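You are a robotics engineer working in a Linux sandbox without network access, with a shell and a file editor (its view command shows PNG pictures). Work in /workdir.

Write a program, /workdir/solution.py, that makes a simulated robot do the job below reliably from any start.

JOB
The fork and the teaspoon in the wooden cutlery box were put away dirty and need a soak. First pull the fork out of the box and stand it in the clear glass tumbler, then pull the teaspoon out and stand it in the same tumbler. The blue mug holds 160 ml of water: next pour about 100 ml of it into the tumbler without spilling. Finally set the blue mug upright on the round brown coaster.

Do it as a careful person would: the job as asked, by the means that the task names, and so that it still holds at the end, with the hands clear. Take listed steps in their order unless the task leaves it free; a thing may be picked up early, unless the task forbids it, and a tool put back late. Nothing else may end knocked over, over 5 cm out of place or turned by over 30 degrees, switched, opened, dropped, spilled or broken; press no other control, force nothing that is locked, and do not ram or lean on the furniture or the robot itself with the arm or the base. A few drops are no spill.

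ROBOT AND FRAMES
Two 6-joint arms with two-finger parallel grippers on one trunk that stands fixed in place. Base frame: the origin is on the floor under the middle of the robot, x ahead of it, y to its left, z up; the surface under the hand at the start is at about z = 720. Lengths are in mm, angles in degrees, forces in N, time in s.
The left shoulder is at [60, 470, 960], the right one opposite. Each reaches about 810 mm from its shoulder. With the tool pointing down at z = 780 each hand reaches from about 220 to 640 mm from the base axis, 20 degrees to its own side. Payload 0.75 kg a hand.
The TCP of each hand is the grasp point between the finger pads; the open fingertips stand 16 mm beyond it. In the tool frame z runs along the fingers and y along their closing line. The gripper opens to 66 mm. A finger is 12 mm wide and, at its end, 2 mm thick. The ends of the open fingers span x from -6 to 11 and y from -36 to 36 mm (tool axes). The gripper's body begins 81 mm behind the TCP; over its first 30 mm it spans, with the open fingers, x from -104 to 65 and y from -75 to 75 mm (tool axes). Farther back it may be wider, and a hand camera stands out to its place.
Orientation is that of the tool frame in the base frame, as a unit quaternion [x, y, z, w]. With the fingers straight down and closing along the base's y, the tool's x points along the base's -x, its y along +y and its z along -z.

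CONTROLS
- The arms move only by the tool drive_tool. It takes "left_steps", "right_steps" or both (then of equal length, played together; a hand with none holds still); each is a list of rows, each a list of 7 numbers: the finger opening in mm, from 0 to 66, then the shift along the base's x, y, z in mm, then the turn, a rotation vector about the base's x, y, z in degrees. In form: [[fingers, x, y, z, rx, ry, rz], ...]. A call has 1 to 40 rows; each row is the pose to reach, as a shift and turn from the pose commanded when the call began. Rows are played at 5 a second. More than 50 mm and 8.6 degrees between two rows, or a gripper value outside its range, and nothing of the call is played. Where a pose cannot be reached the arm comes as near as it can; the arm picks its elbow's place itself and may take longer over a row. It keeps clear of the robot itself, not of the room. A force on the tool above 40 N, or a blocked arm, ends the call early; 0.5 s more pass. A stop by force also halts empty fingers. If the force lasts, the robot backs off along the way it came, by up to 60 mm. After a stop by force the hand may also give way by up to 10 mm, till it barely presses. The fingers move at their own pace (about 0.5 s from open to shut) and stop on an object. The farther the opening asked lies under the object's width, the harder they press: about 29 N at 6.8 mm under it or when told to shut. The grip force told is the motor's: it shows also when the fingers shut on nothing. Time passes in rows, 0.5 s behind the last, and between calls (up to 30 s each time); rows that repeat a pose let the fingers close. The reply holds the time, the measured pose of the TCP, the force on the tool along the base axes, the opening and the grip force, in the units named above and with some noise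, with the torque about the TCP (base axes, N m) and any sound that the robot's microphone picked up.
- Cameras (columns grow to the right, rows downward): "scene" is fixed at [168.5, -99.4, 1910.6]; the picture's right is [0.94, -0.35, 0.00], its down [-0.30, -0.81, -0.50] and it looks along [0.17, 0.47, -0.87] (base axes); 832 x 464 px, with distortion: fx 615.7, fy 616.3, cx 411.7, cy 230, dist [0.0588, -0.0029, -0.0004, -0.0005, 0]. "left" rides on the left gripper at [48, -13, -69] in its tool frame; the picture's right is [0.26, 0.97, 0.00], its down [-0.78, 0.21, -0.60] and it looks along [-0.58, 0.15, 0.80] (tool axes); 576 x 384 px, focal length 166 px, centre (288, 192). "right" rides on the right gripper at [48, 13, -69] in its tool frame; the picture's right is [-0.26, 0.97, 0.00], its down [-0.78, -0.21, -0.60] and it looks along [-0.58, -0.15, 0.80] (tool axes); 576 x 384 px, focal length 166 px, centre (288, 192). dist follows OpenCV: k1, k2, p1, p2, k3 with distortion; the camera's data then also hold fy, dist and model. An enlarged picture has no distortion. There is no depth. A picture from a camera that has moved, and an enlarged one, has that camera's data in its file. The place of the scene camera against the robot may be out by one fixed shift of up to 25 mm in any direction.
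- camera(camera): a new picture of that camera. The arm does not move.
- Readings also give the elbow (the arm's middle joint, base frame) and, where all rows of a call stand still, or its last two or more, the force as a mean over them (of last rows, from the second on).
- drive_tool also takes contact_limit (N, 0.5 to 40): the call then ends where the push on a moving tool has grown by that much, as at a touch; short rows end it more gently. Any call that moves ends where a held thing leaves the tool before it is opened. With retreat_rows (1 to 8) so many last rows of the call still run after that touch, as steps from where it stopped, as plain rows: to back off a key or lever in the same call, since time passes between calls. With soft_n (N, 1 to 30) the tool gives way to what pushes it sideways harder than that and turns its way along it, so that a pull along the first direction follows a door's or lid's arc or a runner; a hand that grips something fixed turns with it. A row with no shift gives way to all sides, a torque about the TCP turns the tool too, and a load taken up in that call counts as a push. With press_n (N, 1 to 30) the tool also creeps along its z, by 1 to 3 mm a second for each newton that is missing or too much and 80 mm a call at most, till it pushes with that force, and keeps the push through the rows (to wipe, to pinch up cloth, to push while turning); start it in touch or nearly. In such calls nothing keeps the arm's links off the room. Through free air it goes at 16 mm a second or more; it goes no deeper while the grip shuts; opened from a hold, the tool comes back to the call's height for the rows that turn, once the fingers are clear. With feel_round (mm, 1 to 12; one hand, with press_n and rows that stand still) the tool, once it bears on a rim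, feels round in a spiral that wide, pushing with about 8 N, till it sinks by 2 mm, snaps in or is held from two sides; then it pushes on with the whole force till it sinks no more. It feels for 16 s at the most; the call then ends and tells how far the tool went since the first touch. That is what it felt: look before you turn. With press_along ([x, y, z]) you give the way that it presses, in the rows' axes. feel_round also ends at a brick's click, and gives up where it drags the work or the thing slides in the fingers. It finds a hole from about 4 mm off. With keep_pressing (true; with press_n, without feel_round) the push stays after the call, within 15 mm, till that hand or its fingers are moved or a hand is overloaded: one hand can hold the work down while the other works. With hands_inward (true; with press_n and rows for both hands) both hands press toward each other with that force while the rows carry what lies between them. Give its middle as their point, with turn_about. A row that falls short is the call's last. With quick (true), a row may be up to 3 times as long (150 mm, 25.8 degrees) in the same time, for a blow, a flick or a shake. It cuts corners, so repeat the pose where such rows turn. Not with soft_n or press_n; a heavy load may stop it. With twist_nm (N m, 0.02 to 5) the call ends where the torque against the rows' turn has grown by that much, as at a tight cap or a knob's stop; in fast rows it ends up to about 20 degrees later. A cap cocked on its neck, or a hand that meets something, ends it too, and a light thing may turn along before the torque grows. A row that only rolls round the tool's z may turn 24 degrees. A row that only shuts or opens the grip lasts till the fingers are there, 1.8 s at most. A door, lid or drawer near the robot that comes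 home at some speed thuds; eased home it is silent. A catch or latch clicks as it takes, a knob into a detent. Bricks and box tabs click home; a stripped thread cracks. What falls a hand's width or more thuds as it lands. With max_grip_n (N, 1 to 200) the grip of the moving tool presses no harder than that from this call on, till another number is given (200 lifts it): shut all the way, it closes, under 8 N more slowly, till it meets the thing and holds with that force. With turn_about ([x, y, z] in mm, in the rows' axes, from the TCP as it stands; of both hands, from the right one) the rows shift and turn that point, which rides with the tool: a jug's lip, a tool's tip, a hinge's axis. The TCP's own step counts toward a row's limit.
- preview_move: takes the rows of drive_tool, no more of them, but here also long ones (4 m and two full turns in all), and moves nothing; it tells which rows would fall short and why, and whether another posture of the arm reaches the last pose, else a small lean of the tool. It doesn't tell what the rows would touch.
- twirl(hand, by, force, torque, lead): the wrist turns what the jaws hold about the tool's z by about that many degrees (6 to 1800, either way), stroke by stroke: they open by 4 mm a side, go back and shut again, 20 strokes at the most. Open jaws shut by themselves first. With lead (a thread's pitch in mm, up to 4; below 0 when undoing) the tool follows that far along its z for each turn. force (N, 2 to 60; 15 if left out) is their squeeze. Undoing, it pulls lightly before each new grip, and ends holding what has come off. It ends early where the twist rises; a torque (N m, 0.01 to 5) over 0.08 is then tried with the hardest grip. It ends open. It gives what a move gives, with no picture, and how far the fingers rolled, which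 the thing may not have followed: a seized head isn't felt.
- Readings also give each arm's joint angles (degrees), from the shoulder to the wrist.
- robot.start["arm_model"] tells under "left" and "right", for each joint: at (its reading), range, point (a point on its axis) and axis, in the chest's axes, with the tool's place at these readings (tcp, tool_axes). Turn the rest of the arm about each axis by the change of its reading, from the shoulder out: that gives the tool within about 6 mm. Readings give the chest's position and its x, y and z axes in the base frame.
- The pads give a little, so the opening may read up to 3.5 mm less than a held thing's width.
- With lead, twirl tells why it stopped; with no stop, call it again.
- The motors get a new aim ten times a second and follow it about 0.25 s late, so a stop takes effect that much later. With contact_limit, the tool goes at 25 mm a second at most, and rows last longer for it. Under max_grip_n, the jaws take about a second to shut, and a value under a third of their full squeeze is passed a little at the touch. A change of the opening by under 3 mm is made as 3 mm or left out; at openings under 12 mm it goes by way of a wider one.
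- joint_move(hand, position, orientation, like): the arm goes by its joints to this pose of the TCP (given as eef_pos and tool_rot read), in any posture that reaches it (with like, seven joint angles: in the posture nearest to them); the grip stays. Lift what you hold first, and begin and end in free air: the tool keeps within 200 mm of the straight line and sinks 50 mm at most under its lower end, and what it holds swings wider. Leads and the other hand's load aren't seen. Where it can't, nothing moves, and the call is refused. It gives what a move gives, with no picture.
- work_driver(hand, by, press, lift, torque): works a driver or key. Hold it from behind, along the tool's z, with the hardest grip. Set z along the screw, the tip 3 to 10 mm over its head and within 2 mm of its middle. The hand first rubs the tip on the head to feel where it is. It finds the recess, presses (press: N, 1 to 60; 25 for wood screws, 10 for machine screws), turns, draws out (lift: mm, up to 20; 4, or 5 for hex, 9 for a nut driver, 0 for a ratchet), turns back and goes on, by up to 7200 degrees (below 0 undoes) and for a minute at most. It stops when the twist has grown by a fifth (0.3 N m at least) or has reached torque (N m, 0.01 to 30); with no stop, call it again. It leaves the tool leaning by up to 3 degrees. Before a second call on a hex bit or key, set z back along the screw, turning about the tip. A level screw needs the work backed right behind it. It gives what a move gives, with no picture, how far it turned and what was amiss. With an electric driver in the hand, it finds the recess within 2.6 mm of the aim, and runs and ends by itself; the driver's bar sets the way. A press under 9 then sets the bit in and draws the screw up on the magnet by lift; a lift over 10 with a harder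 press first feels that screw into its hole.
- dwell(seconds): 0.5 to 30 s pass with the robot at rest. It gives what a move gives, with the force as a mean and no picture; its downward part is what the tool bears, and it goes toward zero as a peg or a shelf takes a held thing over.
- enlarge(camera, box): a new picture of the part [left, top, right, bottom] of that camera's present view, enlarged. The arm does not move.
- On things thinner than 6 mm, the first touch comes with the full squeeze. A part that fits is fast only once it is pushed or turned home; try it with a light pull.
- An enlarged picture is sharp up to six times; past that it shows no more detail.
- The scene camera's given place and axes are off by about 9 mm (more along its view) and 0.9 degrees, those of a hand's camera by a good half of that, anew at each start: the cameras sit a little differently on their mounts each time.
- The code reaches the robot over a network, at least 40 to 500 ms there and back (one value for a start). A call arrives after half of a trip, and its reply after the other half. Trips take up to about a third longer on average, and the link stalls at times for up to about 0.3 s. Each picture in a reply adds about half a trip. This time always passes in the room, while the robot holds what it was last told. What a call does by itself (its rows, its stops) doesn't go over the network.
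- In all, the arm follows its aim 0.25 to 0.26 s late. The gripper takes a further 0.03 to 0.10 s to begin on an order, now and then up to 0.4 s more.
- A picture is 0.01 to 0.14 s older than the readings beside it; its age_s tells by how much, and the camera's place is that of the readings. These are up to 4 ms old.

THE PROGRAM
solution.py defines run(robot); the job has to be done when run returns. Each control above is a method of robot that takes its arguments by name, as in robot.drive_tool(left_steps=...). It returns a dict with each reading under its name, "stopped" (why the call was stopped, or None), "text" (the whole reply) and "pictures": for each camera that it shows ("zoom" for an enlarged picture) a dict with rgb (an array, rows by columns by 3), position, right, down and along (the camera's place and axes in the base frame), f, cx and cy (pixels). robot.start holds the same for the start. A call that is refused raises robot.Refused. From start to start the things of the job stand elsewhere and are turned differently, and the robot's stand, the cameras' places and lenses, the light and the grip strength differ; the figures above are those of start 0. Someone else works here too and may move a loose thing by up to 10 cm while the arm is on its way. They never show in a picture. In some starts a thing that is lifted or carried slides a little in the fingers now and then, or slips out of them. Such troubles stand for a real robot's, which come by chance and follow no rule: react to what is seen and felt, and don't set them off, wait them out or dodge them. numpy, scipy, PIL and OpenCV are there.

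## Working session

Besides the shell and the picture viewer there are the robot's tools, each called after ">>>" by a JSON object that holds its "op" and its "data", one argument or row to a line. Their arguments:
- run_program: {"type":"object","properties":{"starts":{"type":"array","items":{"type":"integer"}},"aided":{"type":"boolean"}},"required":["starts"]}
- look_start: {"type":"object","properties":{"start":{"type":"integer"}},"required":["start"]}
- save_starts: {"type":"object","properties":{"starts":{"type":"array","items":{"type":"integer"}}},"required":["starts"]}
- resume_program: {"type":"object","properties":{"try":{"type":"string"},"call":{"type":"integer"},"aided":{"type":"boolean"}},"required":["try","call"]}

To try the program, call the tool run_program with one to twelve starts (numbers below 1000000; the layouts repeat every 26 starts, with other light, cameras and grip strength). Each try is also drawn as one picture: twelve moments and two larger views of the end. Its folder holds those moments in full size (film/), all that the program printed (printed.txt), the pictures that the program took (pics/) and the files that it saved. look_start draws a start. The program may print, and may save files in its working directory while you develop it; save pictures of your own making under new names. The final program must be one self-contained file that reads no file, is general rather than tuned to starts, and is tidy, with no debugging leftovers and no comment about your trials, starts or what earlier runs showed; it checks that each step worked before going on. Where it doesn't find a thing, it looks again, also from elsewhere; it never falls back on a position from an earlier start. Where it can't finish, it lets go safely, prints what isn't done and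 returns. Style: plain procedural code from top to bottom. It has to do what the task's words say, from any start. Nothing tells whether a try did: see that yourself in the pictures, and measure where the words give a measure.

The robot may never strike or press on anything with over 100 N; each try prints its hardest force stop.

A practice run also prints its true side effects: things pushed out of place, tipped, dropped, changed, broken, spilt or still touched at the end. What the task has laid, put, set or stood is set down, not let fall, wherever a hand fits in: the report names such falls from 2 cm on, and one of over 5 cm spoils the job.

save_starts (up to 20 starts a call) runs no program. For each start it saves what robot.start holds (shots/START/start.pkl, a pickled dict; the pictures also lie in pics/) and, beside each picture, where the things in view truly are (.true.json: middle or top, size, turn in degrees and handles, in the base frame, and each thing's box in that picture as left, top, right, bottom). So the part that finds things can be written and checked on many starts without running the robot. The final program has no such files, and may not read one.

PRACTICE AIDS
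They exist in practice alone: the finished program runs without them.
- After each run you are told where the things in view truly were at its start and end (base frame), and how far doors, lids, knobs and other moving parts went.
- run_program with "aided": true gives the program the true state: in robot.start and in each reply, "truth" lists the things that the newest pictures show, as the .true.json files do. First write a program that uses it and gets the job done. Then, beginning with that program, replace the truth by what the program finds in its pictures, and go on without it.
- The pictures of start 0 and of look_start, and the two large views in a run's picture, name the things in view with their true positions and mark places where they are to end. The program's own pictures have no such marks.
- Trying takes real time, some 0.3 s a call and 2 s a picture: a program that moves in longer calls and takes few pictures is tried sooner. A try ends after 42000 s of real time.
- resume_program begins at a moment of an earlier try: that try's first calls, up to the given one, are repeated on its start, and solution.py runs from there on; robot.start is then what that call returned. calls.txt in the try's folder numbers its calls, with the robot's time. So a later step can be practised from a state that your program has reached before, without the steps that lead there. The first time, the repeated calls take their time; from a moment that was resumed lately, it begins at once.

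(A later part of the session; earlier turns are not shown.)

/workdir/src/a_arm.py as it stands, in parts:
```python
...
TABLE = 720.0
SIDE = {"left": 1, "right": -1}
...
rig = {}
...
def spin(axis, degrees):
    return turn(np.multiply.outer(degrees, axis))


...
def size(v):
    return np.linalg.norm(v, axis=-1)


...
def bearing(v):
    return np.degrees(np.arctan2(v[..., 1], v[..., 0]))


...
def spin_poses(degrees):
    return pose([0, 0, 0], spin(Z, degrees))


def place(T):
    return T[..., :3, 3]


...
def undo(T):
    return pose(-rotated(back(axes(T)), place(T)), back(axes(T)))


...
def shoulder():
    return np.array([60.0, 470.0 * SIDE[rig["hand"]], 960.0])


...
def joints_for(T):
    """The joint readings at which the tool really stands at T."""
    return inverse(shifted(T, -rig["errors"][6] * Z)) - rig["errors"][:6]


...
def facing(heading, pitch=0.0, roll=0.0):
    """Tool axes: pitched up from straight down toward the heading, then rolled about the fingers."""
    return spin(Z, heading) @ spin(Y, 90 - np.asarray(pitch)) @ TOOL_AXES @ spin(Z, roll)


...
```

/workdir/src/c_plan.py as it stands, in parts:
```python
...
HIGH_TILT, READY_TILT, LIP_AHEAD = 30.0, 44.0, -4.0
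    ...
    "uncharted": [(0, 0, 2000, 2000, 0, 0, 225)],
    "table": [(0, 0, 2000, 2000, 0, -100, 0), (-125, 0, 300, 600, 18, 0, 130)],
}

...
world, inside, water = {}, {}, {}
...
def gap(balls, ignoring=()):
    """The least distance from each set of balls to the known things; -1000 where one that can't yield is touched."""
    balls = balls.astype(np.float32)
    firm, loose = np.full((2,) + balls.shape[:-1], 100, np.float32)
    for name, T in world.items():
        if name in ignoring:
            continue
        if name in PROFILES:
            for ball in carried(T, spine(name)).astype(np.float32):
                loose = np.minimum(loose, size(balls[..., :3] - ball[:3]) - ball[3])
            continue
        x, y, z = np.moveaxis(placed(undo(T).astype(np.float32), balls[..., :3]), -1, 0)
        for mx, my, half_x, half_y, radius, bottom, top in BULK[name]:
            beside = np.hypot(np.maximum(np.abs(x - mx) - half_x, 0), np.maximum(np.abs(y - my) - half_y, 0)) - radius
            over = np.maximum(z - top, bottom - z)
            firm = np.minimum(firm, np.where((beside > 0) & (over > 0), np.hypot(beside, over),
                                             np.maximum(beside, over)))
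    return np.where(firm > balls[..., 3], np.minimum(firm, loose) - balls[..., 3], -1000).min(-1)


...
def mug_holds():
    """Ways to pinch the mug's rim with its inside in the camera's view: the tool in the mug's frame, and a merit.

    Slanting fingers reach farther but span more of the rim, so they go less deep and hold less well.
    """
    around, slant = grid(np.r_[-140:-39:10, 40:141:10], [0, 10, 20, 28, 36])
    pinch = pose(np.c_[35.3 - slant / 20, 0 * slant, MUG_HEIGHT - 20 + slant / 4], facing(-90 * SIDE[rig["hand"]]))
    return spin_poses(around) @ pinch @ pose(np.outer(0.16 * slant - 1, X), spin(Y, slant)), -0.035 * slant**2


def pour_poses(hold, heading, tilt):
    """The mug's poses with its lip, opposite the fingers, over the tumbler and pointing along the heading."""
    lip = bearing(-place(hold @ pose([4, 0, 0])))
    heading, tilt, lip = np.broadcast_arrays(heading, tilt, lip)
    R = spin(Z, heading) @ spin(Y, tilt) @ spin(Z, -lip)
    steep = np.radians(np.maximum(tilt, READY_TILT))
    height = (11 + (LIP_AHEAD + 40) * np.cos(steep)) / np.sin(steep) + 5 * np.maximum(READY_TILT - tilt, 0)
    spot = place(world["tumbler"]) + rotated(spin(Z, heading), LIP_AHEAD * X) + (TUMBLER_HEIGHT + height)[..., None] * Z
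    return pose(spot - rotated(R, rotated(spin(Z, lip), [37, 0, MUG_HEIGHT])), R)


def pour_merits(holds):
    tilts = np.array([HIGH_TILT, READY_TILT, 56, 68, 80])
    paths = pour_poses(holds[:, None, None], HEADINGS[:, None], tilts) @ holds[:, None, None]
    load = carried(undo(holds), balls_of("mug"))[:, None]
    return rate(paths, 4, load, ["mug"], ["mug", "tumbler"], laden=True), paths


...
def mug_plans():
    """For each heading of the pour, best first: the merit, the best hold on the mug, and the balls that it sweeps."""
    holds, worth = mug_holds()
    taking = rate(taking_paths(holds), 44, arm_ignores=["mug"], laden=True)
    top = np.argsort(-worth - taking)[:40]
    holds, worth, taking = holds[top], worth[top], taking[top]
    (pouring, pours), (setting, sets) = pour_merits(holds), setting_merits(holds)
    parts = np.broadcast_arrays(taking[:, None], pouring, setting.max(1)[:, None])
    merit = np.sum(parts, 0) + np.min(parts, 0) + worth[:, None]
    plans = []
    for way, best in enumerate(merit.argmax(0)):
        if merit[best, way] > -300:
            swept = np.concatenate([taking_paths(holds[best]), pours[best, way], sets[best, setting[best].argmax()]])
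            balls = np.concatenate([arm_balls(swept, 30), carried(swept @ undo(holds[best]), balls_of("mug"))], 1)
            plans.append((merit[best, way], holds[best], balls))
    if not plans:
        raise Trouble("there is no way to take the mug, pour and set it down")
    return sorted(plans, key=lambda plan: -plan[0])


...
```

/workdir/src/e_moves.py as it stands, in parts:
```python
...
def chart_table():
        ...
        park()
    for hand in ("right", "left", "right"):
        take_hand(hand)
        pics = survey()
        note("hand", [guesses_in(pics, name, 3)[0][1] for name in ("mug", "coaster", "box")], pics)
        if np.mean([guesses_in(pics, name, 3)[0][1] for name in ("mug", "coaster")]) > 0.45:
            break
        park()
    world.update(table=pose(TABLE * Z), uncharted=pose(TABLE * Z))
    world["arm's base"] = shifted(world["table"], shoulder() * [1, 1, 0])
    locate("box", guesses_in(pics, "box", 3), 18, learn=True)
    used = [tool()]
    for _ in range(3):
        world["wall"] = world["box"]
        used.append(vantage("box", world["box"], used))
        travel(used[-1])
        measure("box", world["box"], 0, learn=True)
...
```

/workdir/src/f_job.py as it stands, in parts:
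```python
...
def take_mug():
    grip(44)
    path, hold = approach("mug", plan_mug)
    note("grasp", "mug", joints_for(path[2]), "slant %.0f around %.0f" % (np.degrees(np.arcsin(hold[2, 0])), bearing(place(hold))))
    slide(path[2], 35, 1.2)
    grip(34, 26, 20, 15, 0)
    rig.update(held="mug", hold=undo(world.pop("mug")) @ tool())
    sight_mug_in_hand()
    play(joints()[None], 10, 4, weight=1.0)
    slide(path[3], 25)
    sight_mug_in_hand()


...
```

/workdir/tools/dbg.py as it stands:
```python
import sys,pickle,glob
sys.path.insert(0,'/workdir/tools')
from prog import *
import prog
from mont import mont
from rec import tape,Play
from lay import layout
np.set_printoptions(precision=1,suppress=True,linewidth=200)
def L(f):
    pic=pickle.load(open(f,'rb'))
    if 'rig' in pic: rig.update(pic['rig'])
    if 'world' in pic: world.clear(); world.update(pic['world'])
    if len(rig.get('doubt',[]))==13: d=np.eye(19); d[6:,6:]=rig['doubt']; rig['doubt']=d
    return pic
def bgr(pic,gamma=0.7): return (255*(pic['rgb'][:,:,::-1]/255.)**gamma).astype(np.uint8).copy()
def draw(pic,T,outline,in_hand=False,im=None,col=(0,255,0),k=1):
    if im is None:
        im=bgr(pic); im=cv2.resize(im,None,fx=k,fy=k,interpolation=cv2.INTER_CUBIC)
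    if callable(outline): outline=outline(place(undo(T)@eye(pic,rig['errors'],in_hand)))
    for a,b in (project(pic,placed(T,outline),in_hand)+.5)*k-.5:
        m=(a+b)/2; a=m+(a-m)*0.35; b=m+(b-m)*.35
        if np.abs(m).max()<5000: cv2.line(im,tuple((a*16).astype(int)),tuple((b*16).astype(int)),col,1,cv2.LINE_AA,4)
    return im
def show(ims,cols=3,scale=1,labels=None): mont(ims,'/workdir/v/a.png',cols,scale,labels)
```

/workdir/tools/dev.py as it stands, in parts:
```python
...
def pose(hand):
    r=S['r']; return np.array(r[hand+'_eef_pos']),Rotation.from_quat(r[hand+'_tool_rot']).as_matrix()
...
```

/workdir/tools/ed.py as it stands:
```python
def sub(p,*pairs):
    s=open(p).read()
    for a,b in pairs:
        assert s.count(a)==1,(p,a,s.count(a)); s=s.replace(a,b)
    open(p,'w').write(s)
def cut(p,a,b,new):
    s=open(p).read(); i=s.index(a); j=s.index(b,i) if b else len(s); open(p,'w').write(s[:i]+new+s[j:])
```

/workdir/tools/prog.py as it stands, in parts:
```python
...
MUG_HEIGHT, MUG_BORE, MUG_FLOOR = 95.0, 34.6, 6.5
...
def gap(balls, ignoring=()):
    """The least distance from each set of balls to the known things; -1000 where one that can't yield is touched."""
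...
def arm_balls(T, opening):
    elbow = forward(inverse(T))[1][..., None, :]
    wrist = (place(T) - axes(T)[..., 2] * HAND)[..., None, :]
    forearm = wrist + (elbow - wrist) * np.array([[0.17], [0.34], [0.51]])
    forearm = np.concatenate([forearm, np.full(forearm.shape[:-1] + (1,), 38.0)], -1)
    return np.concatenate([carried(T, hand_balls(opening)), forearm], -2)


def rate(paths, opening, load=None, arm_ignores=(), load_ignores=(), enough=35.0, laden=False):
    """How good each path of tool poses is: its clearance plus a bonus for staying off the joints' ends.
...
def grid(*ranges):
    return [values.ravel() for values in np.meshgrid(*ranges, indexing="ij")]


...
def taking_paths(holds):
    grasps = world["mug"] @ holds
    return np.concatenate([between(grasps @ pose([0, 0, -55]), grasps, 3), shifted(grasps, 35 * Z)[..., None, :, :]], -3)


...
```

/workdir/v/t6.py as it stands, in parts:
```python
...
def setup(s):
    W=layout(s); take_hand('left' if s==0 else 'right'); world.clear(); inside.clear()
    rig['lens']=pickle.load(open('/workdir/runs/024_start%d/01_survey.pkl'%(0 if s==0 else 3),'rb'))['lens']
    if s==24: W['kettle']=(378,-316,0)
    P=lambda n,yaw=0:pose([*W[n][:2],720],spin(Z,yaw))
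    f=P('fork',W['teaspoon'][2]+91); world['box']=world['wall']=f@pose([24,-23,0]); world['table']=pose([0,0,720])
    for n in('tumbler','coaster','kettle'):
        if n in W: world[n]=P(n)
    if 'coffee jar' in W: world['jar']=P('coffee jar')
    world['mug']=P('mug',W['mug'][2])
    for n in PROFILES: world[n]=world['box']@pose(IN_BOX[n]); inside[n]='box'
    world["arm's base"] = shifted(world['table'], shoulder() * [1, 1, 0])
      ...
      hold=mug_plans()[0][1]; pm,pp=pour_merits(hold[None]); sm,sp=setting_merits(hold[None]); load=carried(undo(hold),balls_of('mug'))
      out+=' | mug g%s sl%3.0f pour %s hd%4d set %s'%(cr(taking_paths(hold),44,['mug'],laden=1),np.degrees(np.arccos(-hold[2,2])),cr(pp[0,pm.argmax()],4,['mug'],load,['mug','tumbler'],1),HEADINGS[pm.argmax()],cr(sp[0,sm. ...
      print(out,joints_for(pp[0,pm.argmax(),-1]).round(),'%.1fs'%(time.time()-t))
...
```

```bash
cd /workdir && python3 - <<'E'
import sys; sys.path.insert(0,'tools')
from ed import *
p='src/c_plan.py'
sub(p,('''    "table": [(0, 0, 2000, 2000, 0, -100, 0), (-125, 0, 300, 600, 18, 0, 130)],
''','''    "table": [(0, 0, 2000, 2000, 0, -100, 0)],
    "stand": [(-125, 0, 300, 600, 10, 0, 121)],
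'''),
('''            firm = np.minimum(firm, np.where((beside > 0) & (over > 0), np.hypot(beside, over),
                                             np.maximum(beside, over)))
    return np.where(firm > balls[..., 3], np.minimum(firm, loose) - balls[..., 3], -1000).min(-1)
''','''            apart = np.where((beside > 0) & (over > 0), np.hypot(beside, over), np.maximum(beside, over))
            firm = np.minimum(firm, (apart - balls[..., 3]) * (3 if name == "stand" else 1))
    return np.where(firm > 0, np.minimum(firm, loose - balls[..., 3]), -1000).min(-1)
'''),
('''-1000 where one that can't yield is touched."""
''','''-1000 where one that can't yield is touched.

    The distance to the robot's stand counts threefold, since the arm adds a margin of its own there.
    """
'''),
("    height = (11 + (LIP_AHEAD + 40) * np.cos(steep)) / np.sin(steep) + 5 * np.maximum(READY_TILT - tilt, 0)\n",
 "    height = np.maximum((11 + (LIP_AHEAD + 40) * np.cos(steep)) / np.sin(steep), 33) + 5 * np.maximum(READY_TILT - tilt, 0)\n"),
("56, 68, 80]","56, 68, 78]"))
sub('src/e_moves.py',("world.update(table=pose(TABLE * Z), uncharted=pose(TABLE * Z))","world.update(dict.fromkeys((\"table\", \"stand\", \"uncharted\"), pose(TABLE * Z)))"))
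sub('v/t6.py',("world['table']=pose([0,0,720])","world['table']=world['stand']=pose([0,0,720])"))
E
python3 tools/build.py v/dev.py && timeout 560 python3 v/t6.py
```

```text
 0 | fork g37/15 v0.9 s34/23 lean 330/   0 | teas g15/18 v0.8 s25/17 lean 120/ 135 | mug g55/17 sl 10 pour 35/16 hd  40 set 40/24 [   8.   26.  121.  -42.  104. -102.] 2.9s
 1 | fork g33/ 5 v0.1 s49/16 lean 240/ 150 | teas g11/ 5 v0.1 s29/32 lean  90/ 135 | mug g55/ 2 sl 36 pour 27/10 hd 170 set 55/16 [ 78.  42.  96. -63. 110.  36.] 1.2s
 2 | fork g35/23 v0.4 s36/ 8 lean 225/ 150 | teas g15/15 v0.8 s24/32 lean  90/   0 | mug g55/23 sl 20 pour 34/26 hd 170 set 55/19 [ 73.  21. 139. -75.  87.  56.] 2.4s
 3 | fork g34/10 v0.1 s55/21 lean 240/ 150 | teas g17/ 8 v0.1 s20/25 lean 330/  70 | mug g55/ 5 sl 36 pour 14/37 hd 230 set 31/18 [  83.   29.  128. -110.   79.   50.] 1.9s
 4 | fork g37/18 v0.9 s26/20 lean 225/   0 | teas g16/16 v0.8 s25/29 lean  75/   0 | mug g49/21 sl 10 pour 37/25 hd 150 set 54/26 [ 76.  27. 120. -62.  95.  51.] 2.5s
 5 there is no way to take the mug, pour and set it down
 6 | fork g36/20 v0.8 s19/12 lean 300/  30 | teas g16/15 v0.6 s28/28 lean 120/   0 | mug g36/14 sl 20 pour 31/23 hd 210 set 37/16 [  65.   19.  142. -121.   72.   61.] 1.8s
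 7 | fork g36/19 v0.6 s32/17 lean 210/   0 | teas g12/12 v0.5 s29/24 lean  60/   0 | mug g55/15 sl 10 pour 31/22 hd 140 set 45/29 [ 69.  30. 113. -60.  98.  49.] 2.2s
 8 | fork g34/12 v0.5 s34/31 lean 330/ 180 | teas g13/15 v0.4 s26/17 lean  45/  35 | mug g55/23 sl 28 pour 26/19 hd 300 set 42/17 [ 20.  36. 107. 101.  76. 111.] 1.1s
 9 | fork g37/20 v0.9 s34/20 lean 225/   0 | teas g16/17 v0.8 s24/25 lean  75/   0 | mug g52/19 sl  0 pour 34/23 hd 140 set 36/16 [ 80.  29. 114. -58.  97.  54.] 2.1s
10 | fork g36/15 v0.8 s55/28 lean 210/   0 | teas g12/14 v0.5 s29/19 lean  60/   0 | mug g41/16 sl 10 pour 37/18 hd 140 set 49/20 [ 69.  38.  97. -62. 102.  41.] 2.5s
11 | fork g39/15 v0.7 s55/30 lean 285/   0 | teas g15/21 v0.8 s25/33 lean  90/ 135 | mug g55/24 sl  0 pour 25/20 hd 180 set 37/28 [ 90.  15. 145. -86.  79.  65.] 2.6s
12 | fork g37/22 v0.4 s36/17 lean 240/ 150 | teas g16/16 v0.8 s27/32 lean 120/   0 | mug g46/24 sl 10 pour 27/39 hd 170 set 41/16 [ 69.  24. 126. -86.  80.  50.] 1.9s
14 there is no way to take the mug, pour and set it down
15 | fork g37/20 v0.9 s39/22 lean 225/   0 | teas g16/16 v0.8 s27/28 lean  75/   0 | mug g36/26 sl  0 pour 31/26 hd 140 set 48/23 [ 76.  27. 118. -62.  94.  54.] 2.3s
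16 | fork g36/20 v0.8 s55/31 lean 225/   0 | teas g16/16 v0.1 s27/21 lean 270/   0 | mug g29/18 sl 10 pour 26/28 hd 170 set 47/15 [ 82.  35. 103. -74.  90.  40.] 2.0s
17 | fork g34/15 v0.6 s33/19 lean 225/  30 | teas g17/15 v0.5 s27/41 lean  75/ 135 | mug g55/ 6 sl 10 pour 31/28 hd 160 set 55/ 6 [ 83.  25. 124. -65.  92.  53.] 2.1s
18 | fork g37/19 v0.9 s34/18 lean 240/  30 | teas g16/17 v0.8 s24/17 lean  60/   0 | mug g37/24 sl  0 pour 31/28 hd 150 set 39/27 [ 85.  24. 124. -63.  92.  57.] 2.7s
19 | fork g38/16 v0.6 s27/29 lean 300/  30 | teas g15/16 v0.8 s25/22 lean 120/ 135 | mug g40/24 sl 10 pour 28/19 hd 200 set 54/17 [  77.   15.  146. -109.   73.   63.] 2.3s
20 | fork g35/16 v0.1 s46/32 lean 225/ 180 | teas g17/14 v0.5 s29/36 lean  90/   0 | mug g55/21 sl 20 pour 34/24 hd 170 set 40/12 [ 56.  32. 112. -88.  81.  40.] 1.6s
21 | fork g35/15 v0.8 s55/22 lean  60/   0 | teas g16/11 v0.6 s14/31 lean  90/  35 | mug g35/ 9 sl  0 pour 31/26 hd 150 set 43/15 [ 83.  29. 113. -64.  94.  51.] 2.2s
22 | fork g36/15 v0.8 s22/33 lean 210/  30 | teas g12/15 v0.5 s29/30 lean  75/   0 | mug g49/18 sl 20 pour 37/18 hd 150 set 50/19 [ 68.  38.  99. -64. 102.  39.] 2.5s
24 there is no way to take the mug, pour and set it down
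25 | fork g28/18 v0.1 s25/14 lean 270/ 150 | teas g16/13 v0.1 s13/36 lean 225/ 180 | mug g55/24 sl  0 pour 15/16 hd 180 set 29/ 3 [  56.   30.  112. -110.   60.   49.] 1.7s
```

```bash
cd /workdir && cat > v/t21.py <<'E'
import sys; sys.path.insert(0,'v')
from t6 import *
for s in (5,14,24,1,3,25):
    setup(s); print('layout',s,'mug',place(world['mug']),bearing(world['mug'][:,0]).round(),'dist',size((place(world['mug'])-shoulder())[:2]).round())
    around, slant = grid(np.r_[-180:180:10], [0, 10, 20, 28, 36,44])
    pinch = pose(np.c_[35.3 - slant / 20, 0 * slant, MUG_HEIGHT - 20 + slant / 4], facing(-90 * SIDE[rig["hand"]]))
    holds=spin_poses(around) @ pinch @ pose(np.outer(0.16 * slant - 1, X), spin(Y, slant))
    P=taking_paths(holds); q=joints_for(P); q3=q[...,2].min(1)
    for sl in (0,10,20,28,36,44):
        i=np.where(slant==sl,q3,-1).argmax(); b=arm_balls(P[i],44); 
        print('  slant',sl,'around',around[i],'q3',q[i,:,2].round(),'q5',q[i,:,4].min().round(),{k:int(gap(b,[o for o in world if o!=k]).min()) for k in ('stand','jar','tumbler')},'feasible',list(around[(slant==sl)&(rate(P,44,arm_ignores=['mug'],laden=True)>0)]))
E
python3 v/t21.py | sed 's/np.int64//g'
```

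```text
layout 5 mug [276.3 132.2 720. ] -164.0 dist 640.0
  slant 0 around -180 q3 [12. 12. 12. 12.] q5 93.0 {'stand': 55, 'jar': 0, 'tumbler': 55} feasible []
  slant 10 around 10 q3 [37. 37. 36. 33.] q5 74.0 {'stand': -1000, 'jar': 55, 'tumbler': 55} feasible []
  slant 20 around -10 q3 [59. 56. 53. 52.] q5 54.0 {'stand': -1000, 'jar': 55, 'tumbler': 55} feasible []
  slant 28 around -20 q3 [72. 68. 63. 62.] q5 39.0 {'stand': -1000, 'jar': 55, 'tumbler': 55} feasible []
  slant 36 around -20 q3 [82. 77. 72. 72.] q5 26.0 {'stand': -1000, 'jar': 55, 'tumbler': 55} feasible [(10)]
  slant 44 around -20 q3 [90. 85. 79. 79.] q5 16.0 {'stand': -1000, 'jar': 55, 'tumbler': 55} feasible [(10)]
layout 14 mug [249.8  95.7 720. ] -111.0 dist 597.0
  slant 0 around 0 q3 [52. 54. 55. 53.] q5 71.0 {'stand': 26, 'jar': 55, 'tumbler': 55} feasible []
  slant 10 around -40 q3 [61. 62. 61. 60.] q5 62.0 {'stand': -1000, 'jar': 55, 'tumbler': 55} feasible []
  slant 20 around -60 q3 [76. 74. 72. 71.] q5 45.0 {'stand': -1000, 'jar': 55, 'tumbler': 55} feasible []
  slant 28 around -70 q3 [86. 83. 80. 79.] q5 31.0 {'stand': -1000, 'jar': 55, 'tumbler': 55} feasible [(-20)]
  slant 36 around -70 q3 [95. 91. 87. 86.] q5 21.0 {'stand': -1000, 'jar': 55, 'tumbler': 55} feasible [(-20)]
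  slant 44 around -70 q3 [102.  98.  92.  92.] q5 14.0 {'stand': -1000, 'jar': 55, 'tumbler': 55} feasible [(-20)]
layout 24 mug [267.7 133.  720. ] -86.0 dist 638.0
  slant 0 around -180 q3 [12. 12. 12. 12.] q5 93.0 {'stand': 55, 'jar': 55, 'tumbler': 55} feasible []
  slant 10 around -70 q3 [39. 39. 38. 35.] q5 73.0 {'stand': -1000, 'jar': 55, 'tumbler': 55} feasible []
  slant 20 around -90 q3 [60. 57. 54. 53.] q5 53.0 {'stand': -1000, 'jar': 55, 'tumbler': 55} feasible []
  slant 28 around -90 q3 [72. 69. 65. 64.] q5 40.0 {'stand': -1000, 'jar': 55, 'tumbler': 55} feasible []
  slant 36 around -100 q3 [83. 78. 73. 72.] q5 25.0 {'stand': -1000, 'jar': 55, 'tumbler': 55} feasible []
  slant 44 around -100 q3 [91. 86. 80. 80.] q5 14.0 {'stand': -1000, 'jar': 55, 'tumbler': 55} feasible [(-60)]
layout 1 mug [312.1 123.3 720. ] -154.0 dist 645.0
  slant 0 around -180 q3 [12. 12. 12. 12.] q5 93.0 {'stand': 55, 'jar': 15, 'tumbler': 55} feasible []
  slant 10 around 0 q3 [32. 32. 31. 27.] q5 77.0 {'stand': 55, 'jar': 55, 'tumbler': 55} feasible []
  slant 20 around -20 q3 [56. 54. 50. 49.] q5 56.0 {'stand': 55, 'jar': 55, 'tumbler': 55} feasible []
  slant 28 around -30 q3 [70. 66. 62. 61.] q5 41.0 {'stand': 55, 'jar': 55, 'tumbler': 55} feasible []
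  slant 36 around -30 q3 [80. 76. 70. 70.] q5 29.0 {'stand': 55, 'jar': 55, 'tumbler': 55} feasible [(-40), (-30), (-20), (-10)]
  slant 44 around -40 q3 [89. 83. 77. 77.] q5 12.0 {'stand': 55, 'jar': 55, 'tumbler': 55} feasible [(-30), (-20), (-10), (0)]
layout 3 mug [353. 107. 720.] -93.0 dist 647.0
  slant 0 around -180 q3 [12. 12. 12. 12.] q5 93.0 {'stand': 55, 'jar': 16, 'tumbler': 55} feasible []
  slant 10 around -70 q3 [30. 30. 28. 24.] q5 78.0 {'stand': 55, 'jar': 52, 'tumbler': 55} feasible []
  slant 20 around -90 q3 [56. 53. 49. 47.] q5 56.0 {'stand': 55, 'jar': 55, 'tumbler': 55} feasible []
  slant 28 around -90 q3 [69. 65. 60. 59.] q5 43.0 {'stand': 55, 'jar': 55, 'tumbler': 55} feasible []
  slant 36 around -100 q3 [80. 75. 69. 69.] q5 27.0 {'stand': 55, 'jar': 55, 'tumbler': 55} feasible [(-120), (-100), (-90), (-80)]
  slant 44 around -100 q3 [88. 83. 77. 76.] q5 15.0 {'stand': 55, 'jar': 55, 'tumbler': 42} feasible [(-130), (-120), (-100), (-90), (-80), (-70)]
layout 25 mug [318.9 -92.4 720. ] 105.0 dist 458.0
  slant 0 around 130 q3 [100. 102. 102. 101.] q5 49.0 {'stand': 55, 'jar': 55, 'tumbler': 55} feasible [(-180), (-170), (-160), (-150), (-140), (-130), (-120), (-110), (-100), (-90), (-80), (-70), (-60), (-50), (-40), (-30), (-20), (-10), (0), (10), (20), (30), (60), (70), (80), (90), (100), (110), (120), (130), (140), (150), (160), (170)]
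  slant 10 around 90 q3 [105. 106. 106. 105.] q5 41.0 {'stand': 55, 'jar': 55, 'tumbler': 55} feasible [(-180), (-170), (-160), (-150), (-140), (-130), (-120), (-110), (-100), (-90), (-80), (-70), (-60), (-50), (-40), (-30), (-20), (-10), (0), (10), (20), (30), (60), (70), (80), (90), (100), (110), (120), (130), (140), (150), (160), (170)]
  slant 20 around 70 q3 [115. 114. 113. 112.] q5 27.0 {'stand': 55, 'jar': 55, 'tumbler': 55} feasible [(-180), (-170), (-160), (-150), (-80), (-70), (-60), (-50), (-40), (-30), (-20), (-10), (0), (10), (20), (30), (60), (70), (80), (90), (100), (110), (120), (130), (140), (150), (160), (170)]
  slant 28 around 60 q3 [122. 120. 118. 117.] q5 15.0 {'stand': 55, 'jar': 55, 'tumbler': 55} feasible [(-180), (-70), (-60), (-50), (-40), (-30), (-20), (30), (60), (70), (80), (90), (100), (110), (120), (130), (140), (150), (160), (170)]
  slant 36 around 60 q3 [129. 126. 123. 122.] q5 12.0 {'stand': 55, 'jar': 55, 'tumbler': 55} feasible [(-60), (-50), (-40), (70), (80), (90), (100), (110), (120), (130), (140), (150), (160), (170)]
  slant 44 around 50 q3 [135. 131. 127. 127.] q5 10.0 {'stand': 25, 'jar': 55, 'tumbler': 55} feasible [(-50), (60), (70), (80), (90), (100), (110), (120)]
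```

```bash
cd /workdir && python3 - <<'E'
import sys; sys.path.insert(0,'tools')
from ed import *
p='src/c_plan.py'
cut(p,"    around, slant = grid(np.r_[-140","def pour_poses",'''    around, slant, side = grid(np.r_[-140:-39:10, 40:141:10], [0, 10, 20, 28, 36], [1, -1])
    pinch = pose(np.c_[35.3 - slant / 20, 0 * slant, MUG_HEIGHT - 20 + slant / 4], facing(-90 * side))
    holds = spin_poses(around) @ pinch @ pose(np.outer(0.16 * slant - 1, X), spin(Y, slant))
    return holds, 8 * (side == SIDE[rig["hand"]]) - 0.5 * slant - 0.03 * slant**2


''')
sub(p,("np.argsort(-worth - taking)[:40]","np.argsort(-worth - 2 * taking)[:56]"))
sub('v/t6.py',("' | mug g%s sl%3.0f pour","' | mug g%s sl%3.0f pour"),("np.degrees(np.arccos(-hold[2,2])),","np.degrees(np.arccos(-hold[2,2]+-1e-9))*np.sign(place(undo(hold))[1])*-SIDE[rig['hand']],"))
sub('src/f_job.py',('''"slant %.0f around %.0f" % (np.degrees(np.arcsin(hold[2, 0])), bearing(place(hold))))''','''"slant %.0f around %.0f" % (np.degrees(np.arcsin(hold[2, 0])), bearing(place(hold))), place(undo(hold)))'''))
E
python3 tools/build.py v/dev.py && timeout 560 python3 v/t6.py | cut -c1-3,35-45,75-160
```

```text
 0 330/   0 | 120/ 135 | mug g55/18 sl  0 pour 33/18 hd  50 set 55/35 [   7.   26.  121.  -43.  102.
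 1 240/ 150 |  90/ 135 | mug g55/ 2 sl 36 pour 27/10 hd 170 set 55/16 [ 78.  42.  96. -63. 110.  36.
 2  75/   0 | 240/ 135 | mug g39/32 sl  0 pour 29/12 hd 170 set 55/16 [ 72.  12. 153. -94.  76.  69.
 3 240/ 150 | 330/  70 | mug g55/ 5 sl 36 pour 14/37 hd 230 set 31/18 [  83.   29.  128. -110.   79.
 4  45/   0 | 180/ 135 | mug g43/21 sl -0 pour 37/16 hd 120 set 44/23 [  72.   30.  112.  -48.  104.
 5 225/  30 | 270/   0 | mug g47/ 9 sl-36 pour 27/ 4 hd 290 set 25/15 [ 35.  48.  84.  75. 104. -26.
 6 300/  30 | 120/   0 | mug g45/15 sl 10 pour 24/27 hd 190 set 41/19 [  66.   19.  137. -108.   71.
 7 210/   0 |  60/   0 | mug g55/15 sl 10 pour 31/22 hd 140 set 45/29 [ 69.  30. 113. -60.  98.  49.
 8 210/   0 |  15/ 135 | mug g55/17 sl 20 pour 23/21 hd 320 set 55/ 9 [ 19.  45.  84.  77.  94. 126.
 9 225/   0 |  75/   0 | mug g52/19 sl  0 pour 34/23 hd 140 set 36/16 [ 80.  29. 114. -58.  97.  54.
10 210/   0 |  60/   0 | mug g41/16 sl 10 pour 37/18 hd 140 set 49/20 [ 69.  38.  97. -62. 102.  41.
11 270/   0 |  90/ 135 | mug g55/23 sl  0 pour 31/20 hd 180 set 37/28 [ 90.  15. 145. -86.  79.  65.
12 240/ 150 | 120/   0 | mug g40/26 sl  0 pour 24/29 hd 170 set 43/15 [ 67.  20. 133. -96.  74.  58.
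14 240/  30 | 195/ 180 | mug g30/ 8 sl-20 pour 27/16 hd 290 set 44/16 [ 30.  39.  97.  77.  91. -34.
15 225/   0 |  60/   0 | mug g38/26 sl  0 pour 31/26 hd 140 set 47/23 [ 76.  27. 118. -62.  94.  54.
16 225/   0 |   0/ 180 | mug g37/10 sl -0 pour 33/22 hd 280 set 39/10 [ 39.  22. 129. 111.  66. -58.
17  75/   0 | 270/  35 | mug g55/ 6 sl 10 pour 26/32 hd 170 set 55/ 6 [ 85.  23. 130. -72.  88.  54.
18 240/  30 | 105/ 135 | mug g49/25 sl  0 pour 33/33 hd 160 set 39/34 [ 87.  22. 130. -70.  87.  58.
19 300/  30 | 120/ 135 | mug g40/24 sl 10 pour 28/19 hd 200 set 54/17 [  77.   15.  146. -109.   73.
20 225/ 180 |  90/   0 | mug g55/21 sl 20 pour 34/24 hd 170 set 40/12 [ 56.  32. 112. -88.  81.  40.
21  60/   0 |  90/  35 | mug g35/ 9 sl  0 pour 31/26 hd 150 set 43/15 [ 83.  29. 113. -64.  94.  51.
22 210/  30 |  75/   0 | mug g35/14 sl 10 pour 30/26 hd 150 set 53/16 [ 69.  33. 107. -69.  94.  43.
24 135/   0 | 240/  70 | mug g11/ 9 sl-36 pour  2/16 hd 150 set 27/ 3 [  72.   30.  124. -110.   78.
25 225/  30 |  15/ 135 | mug g55/19 sl 10 pour 26/16 hd 320 set 29/ 8 [ 22.  47.  79.  71.  98. 132.
```

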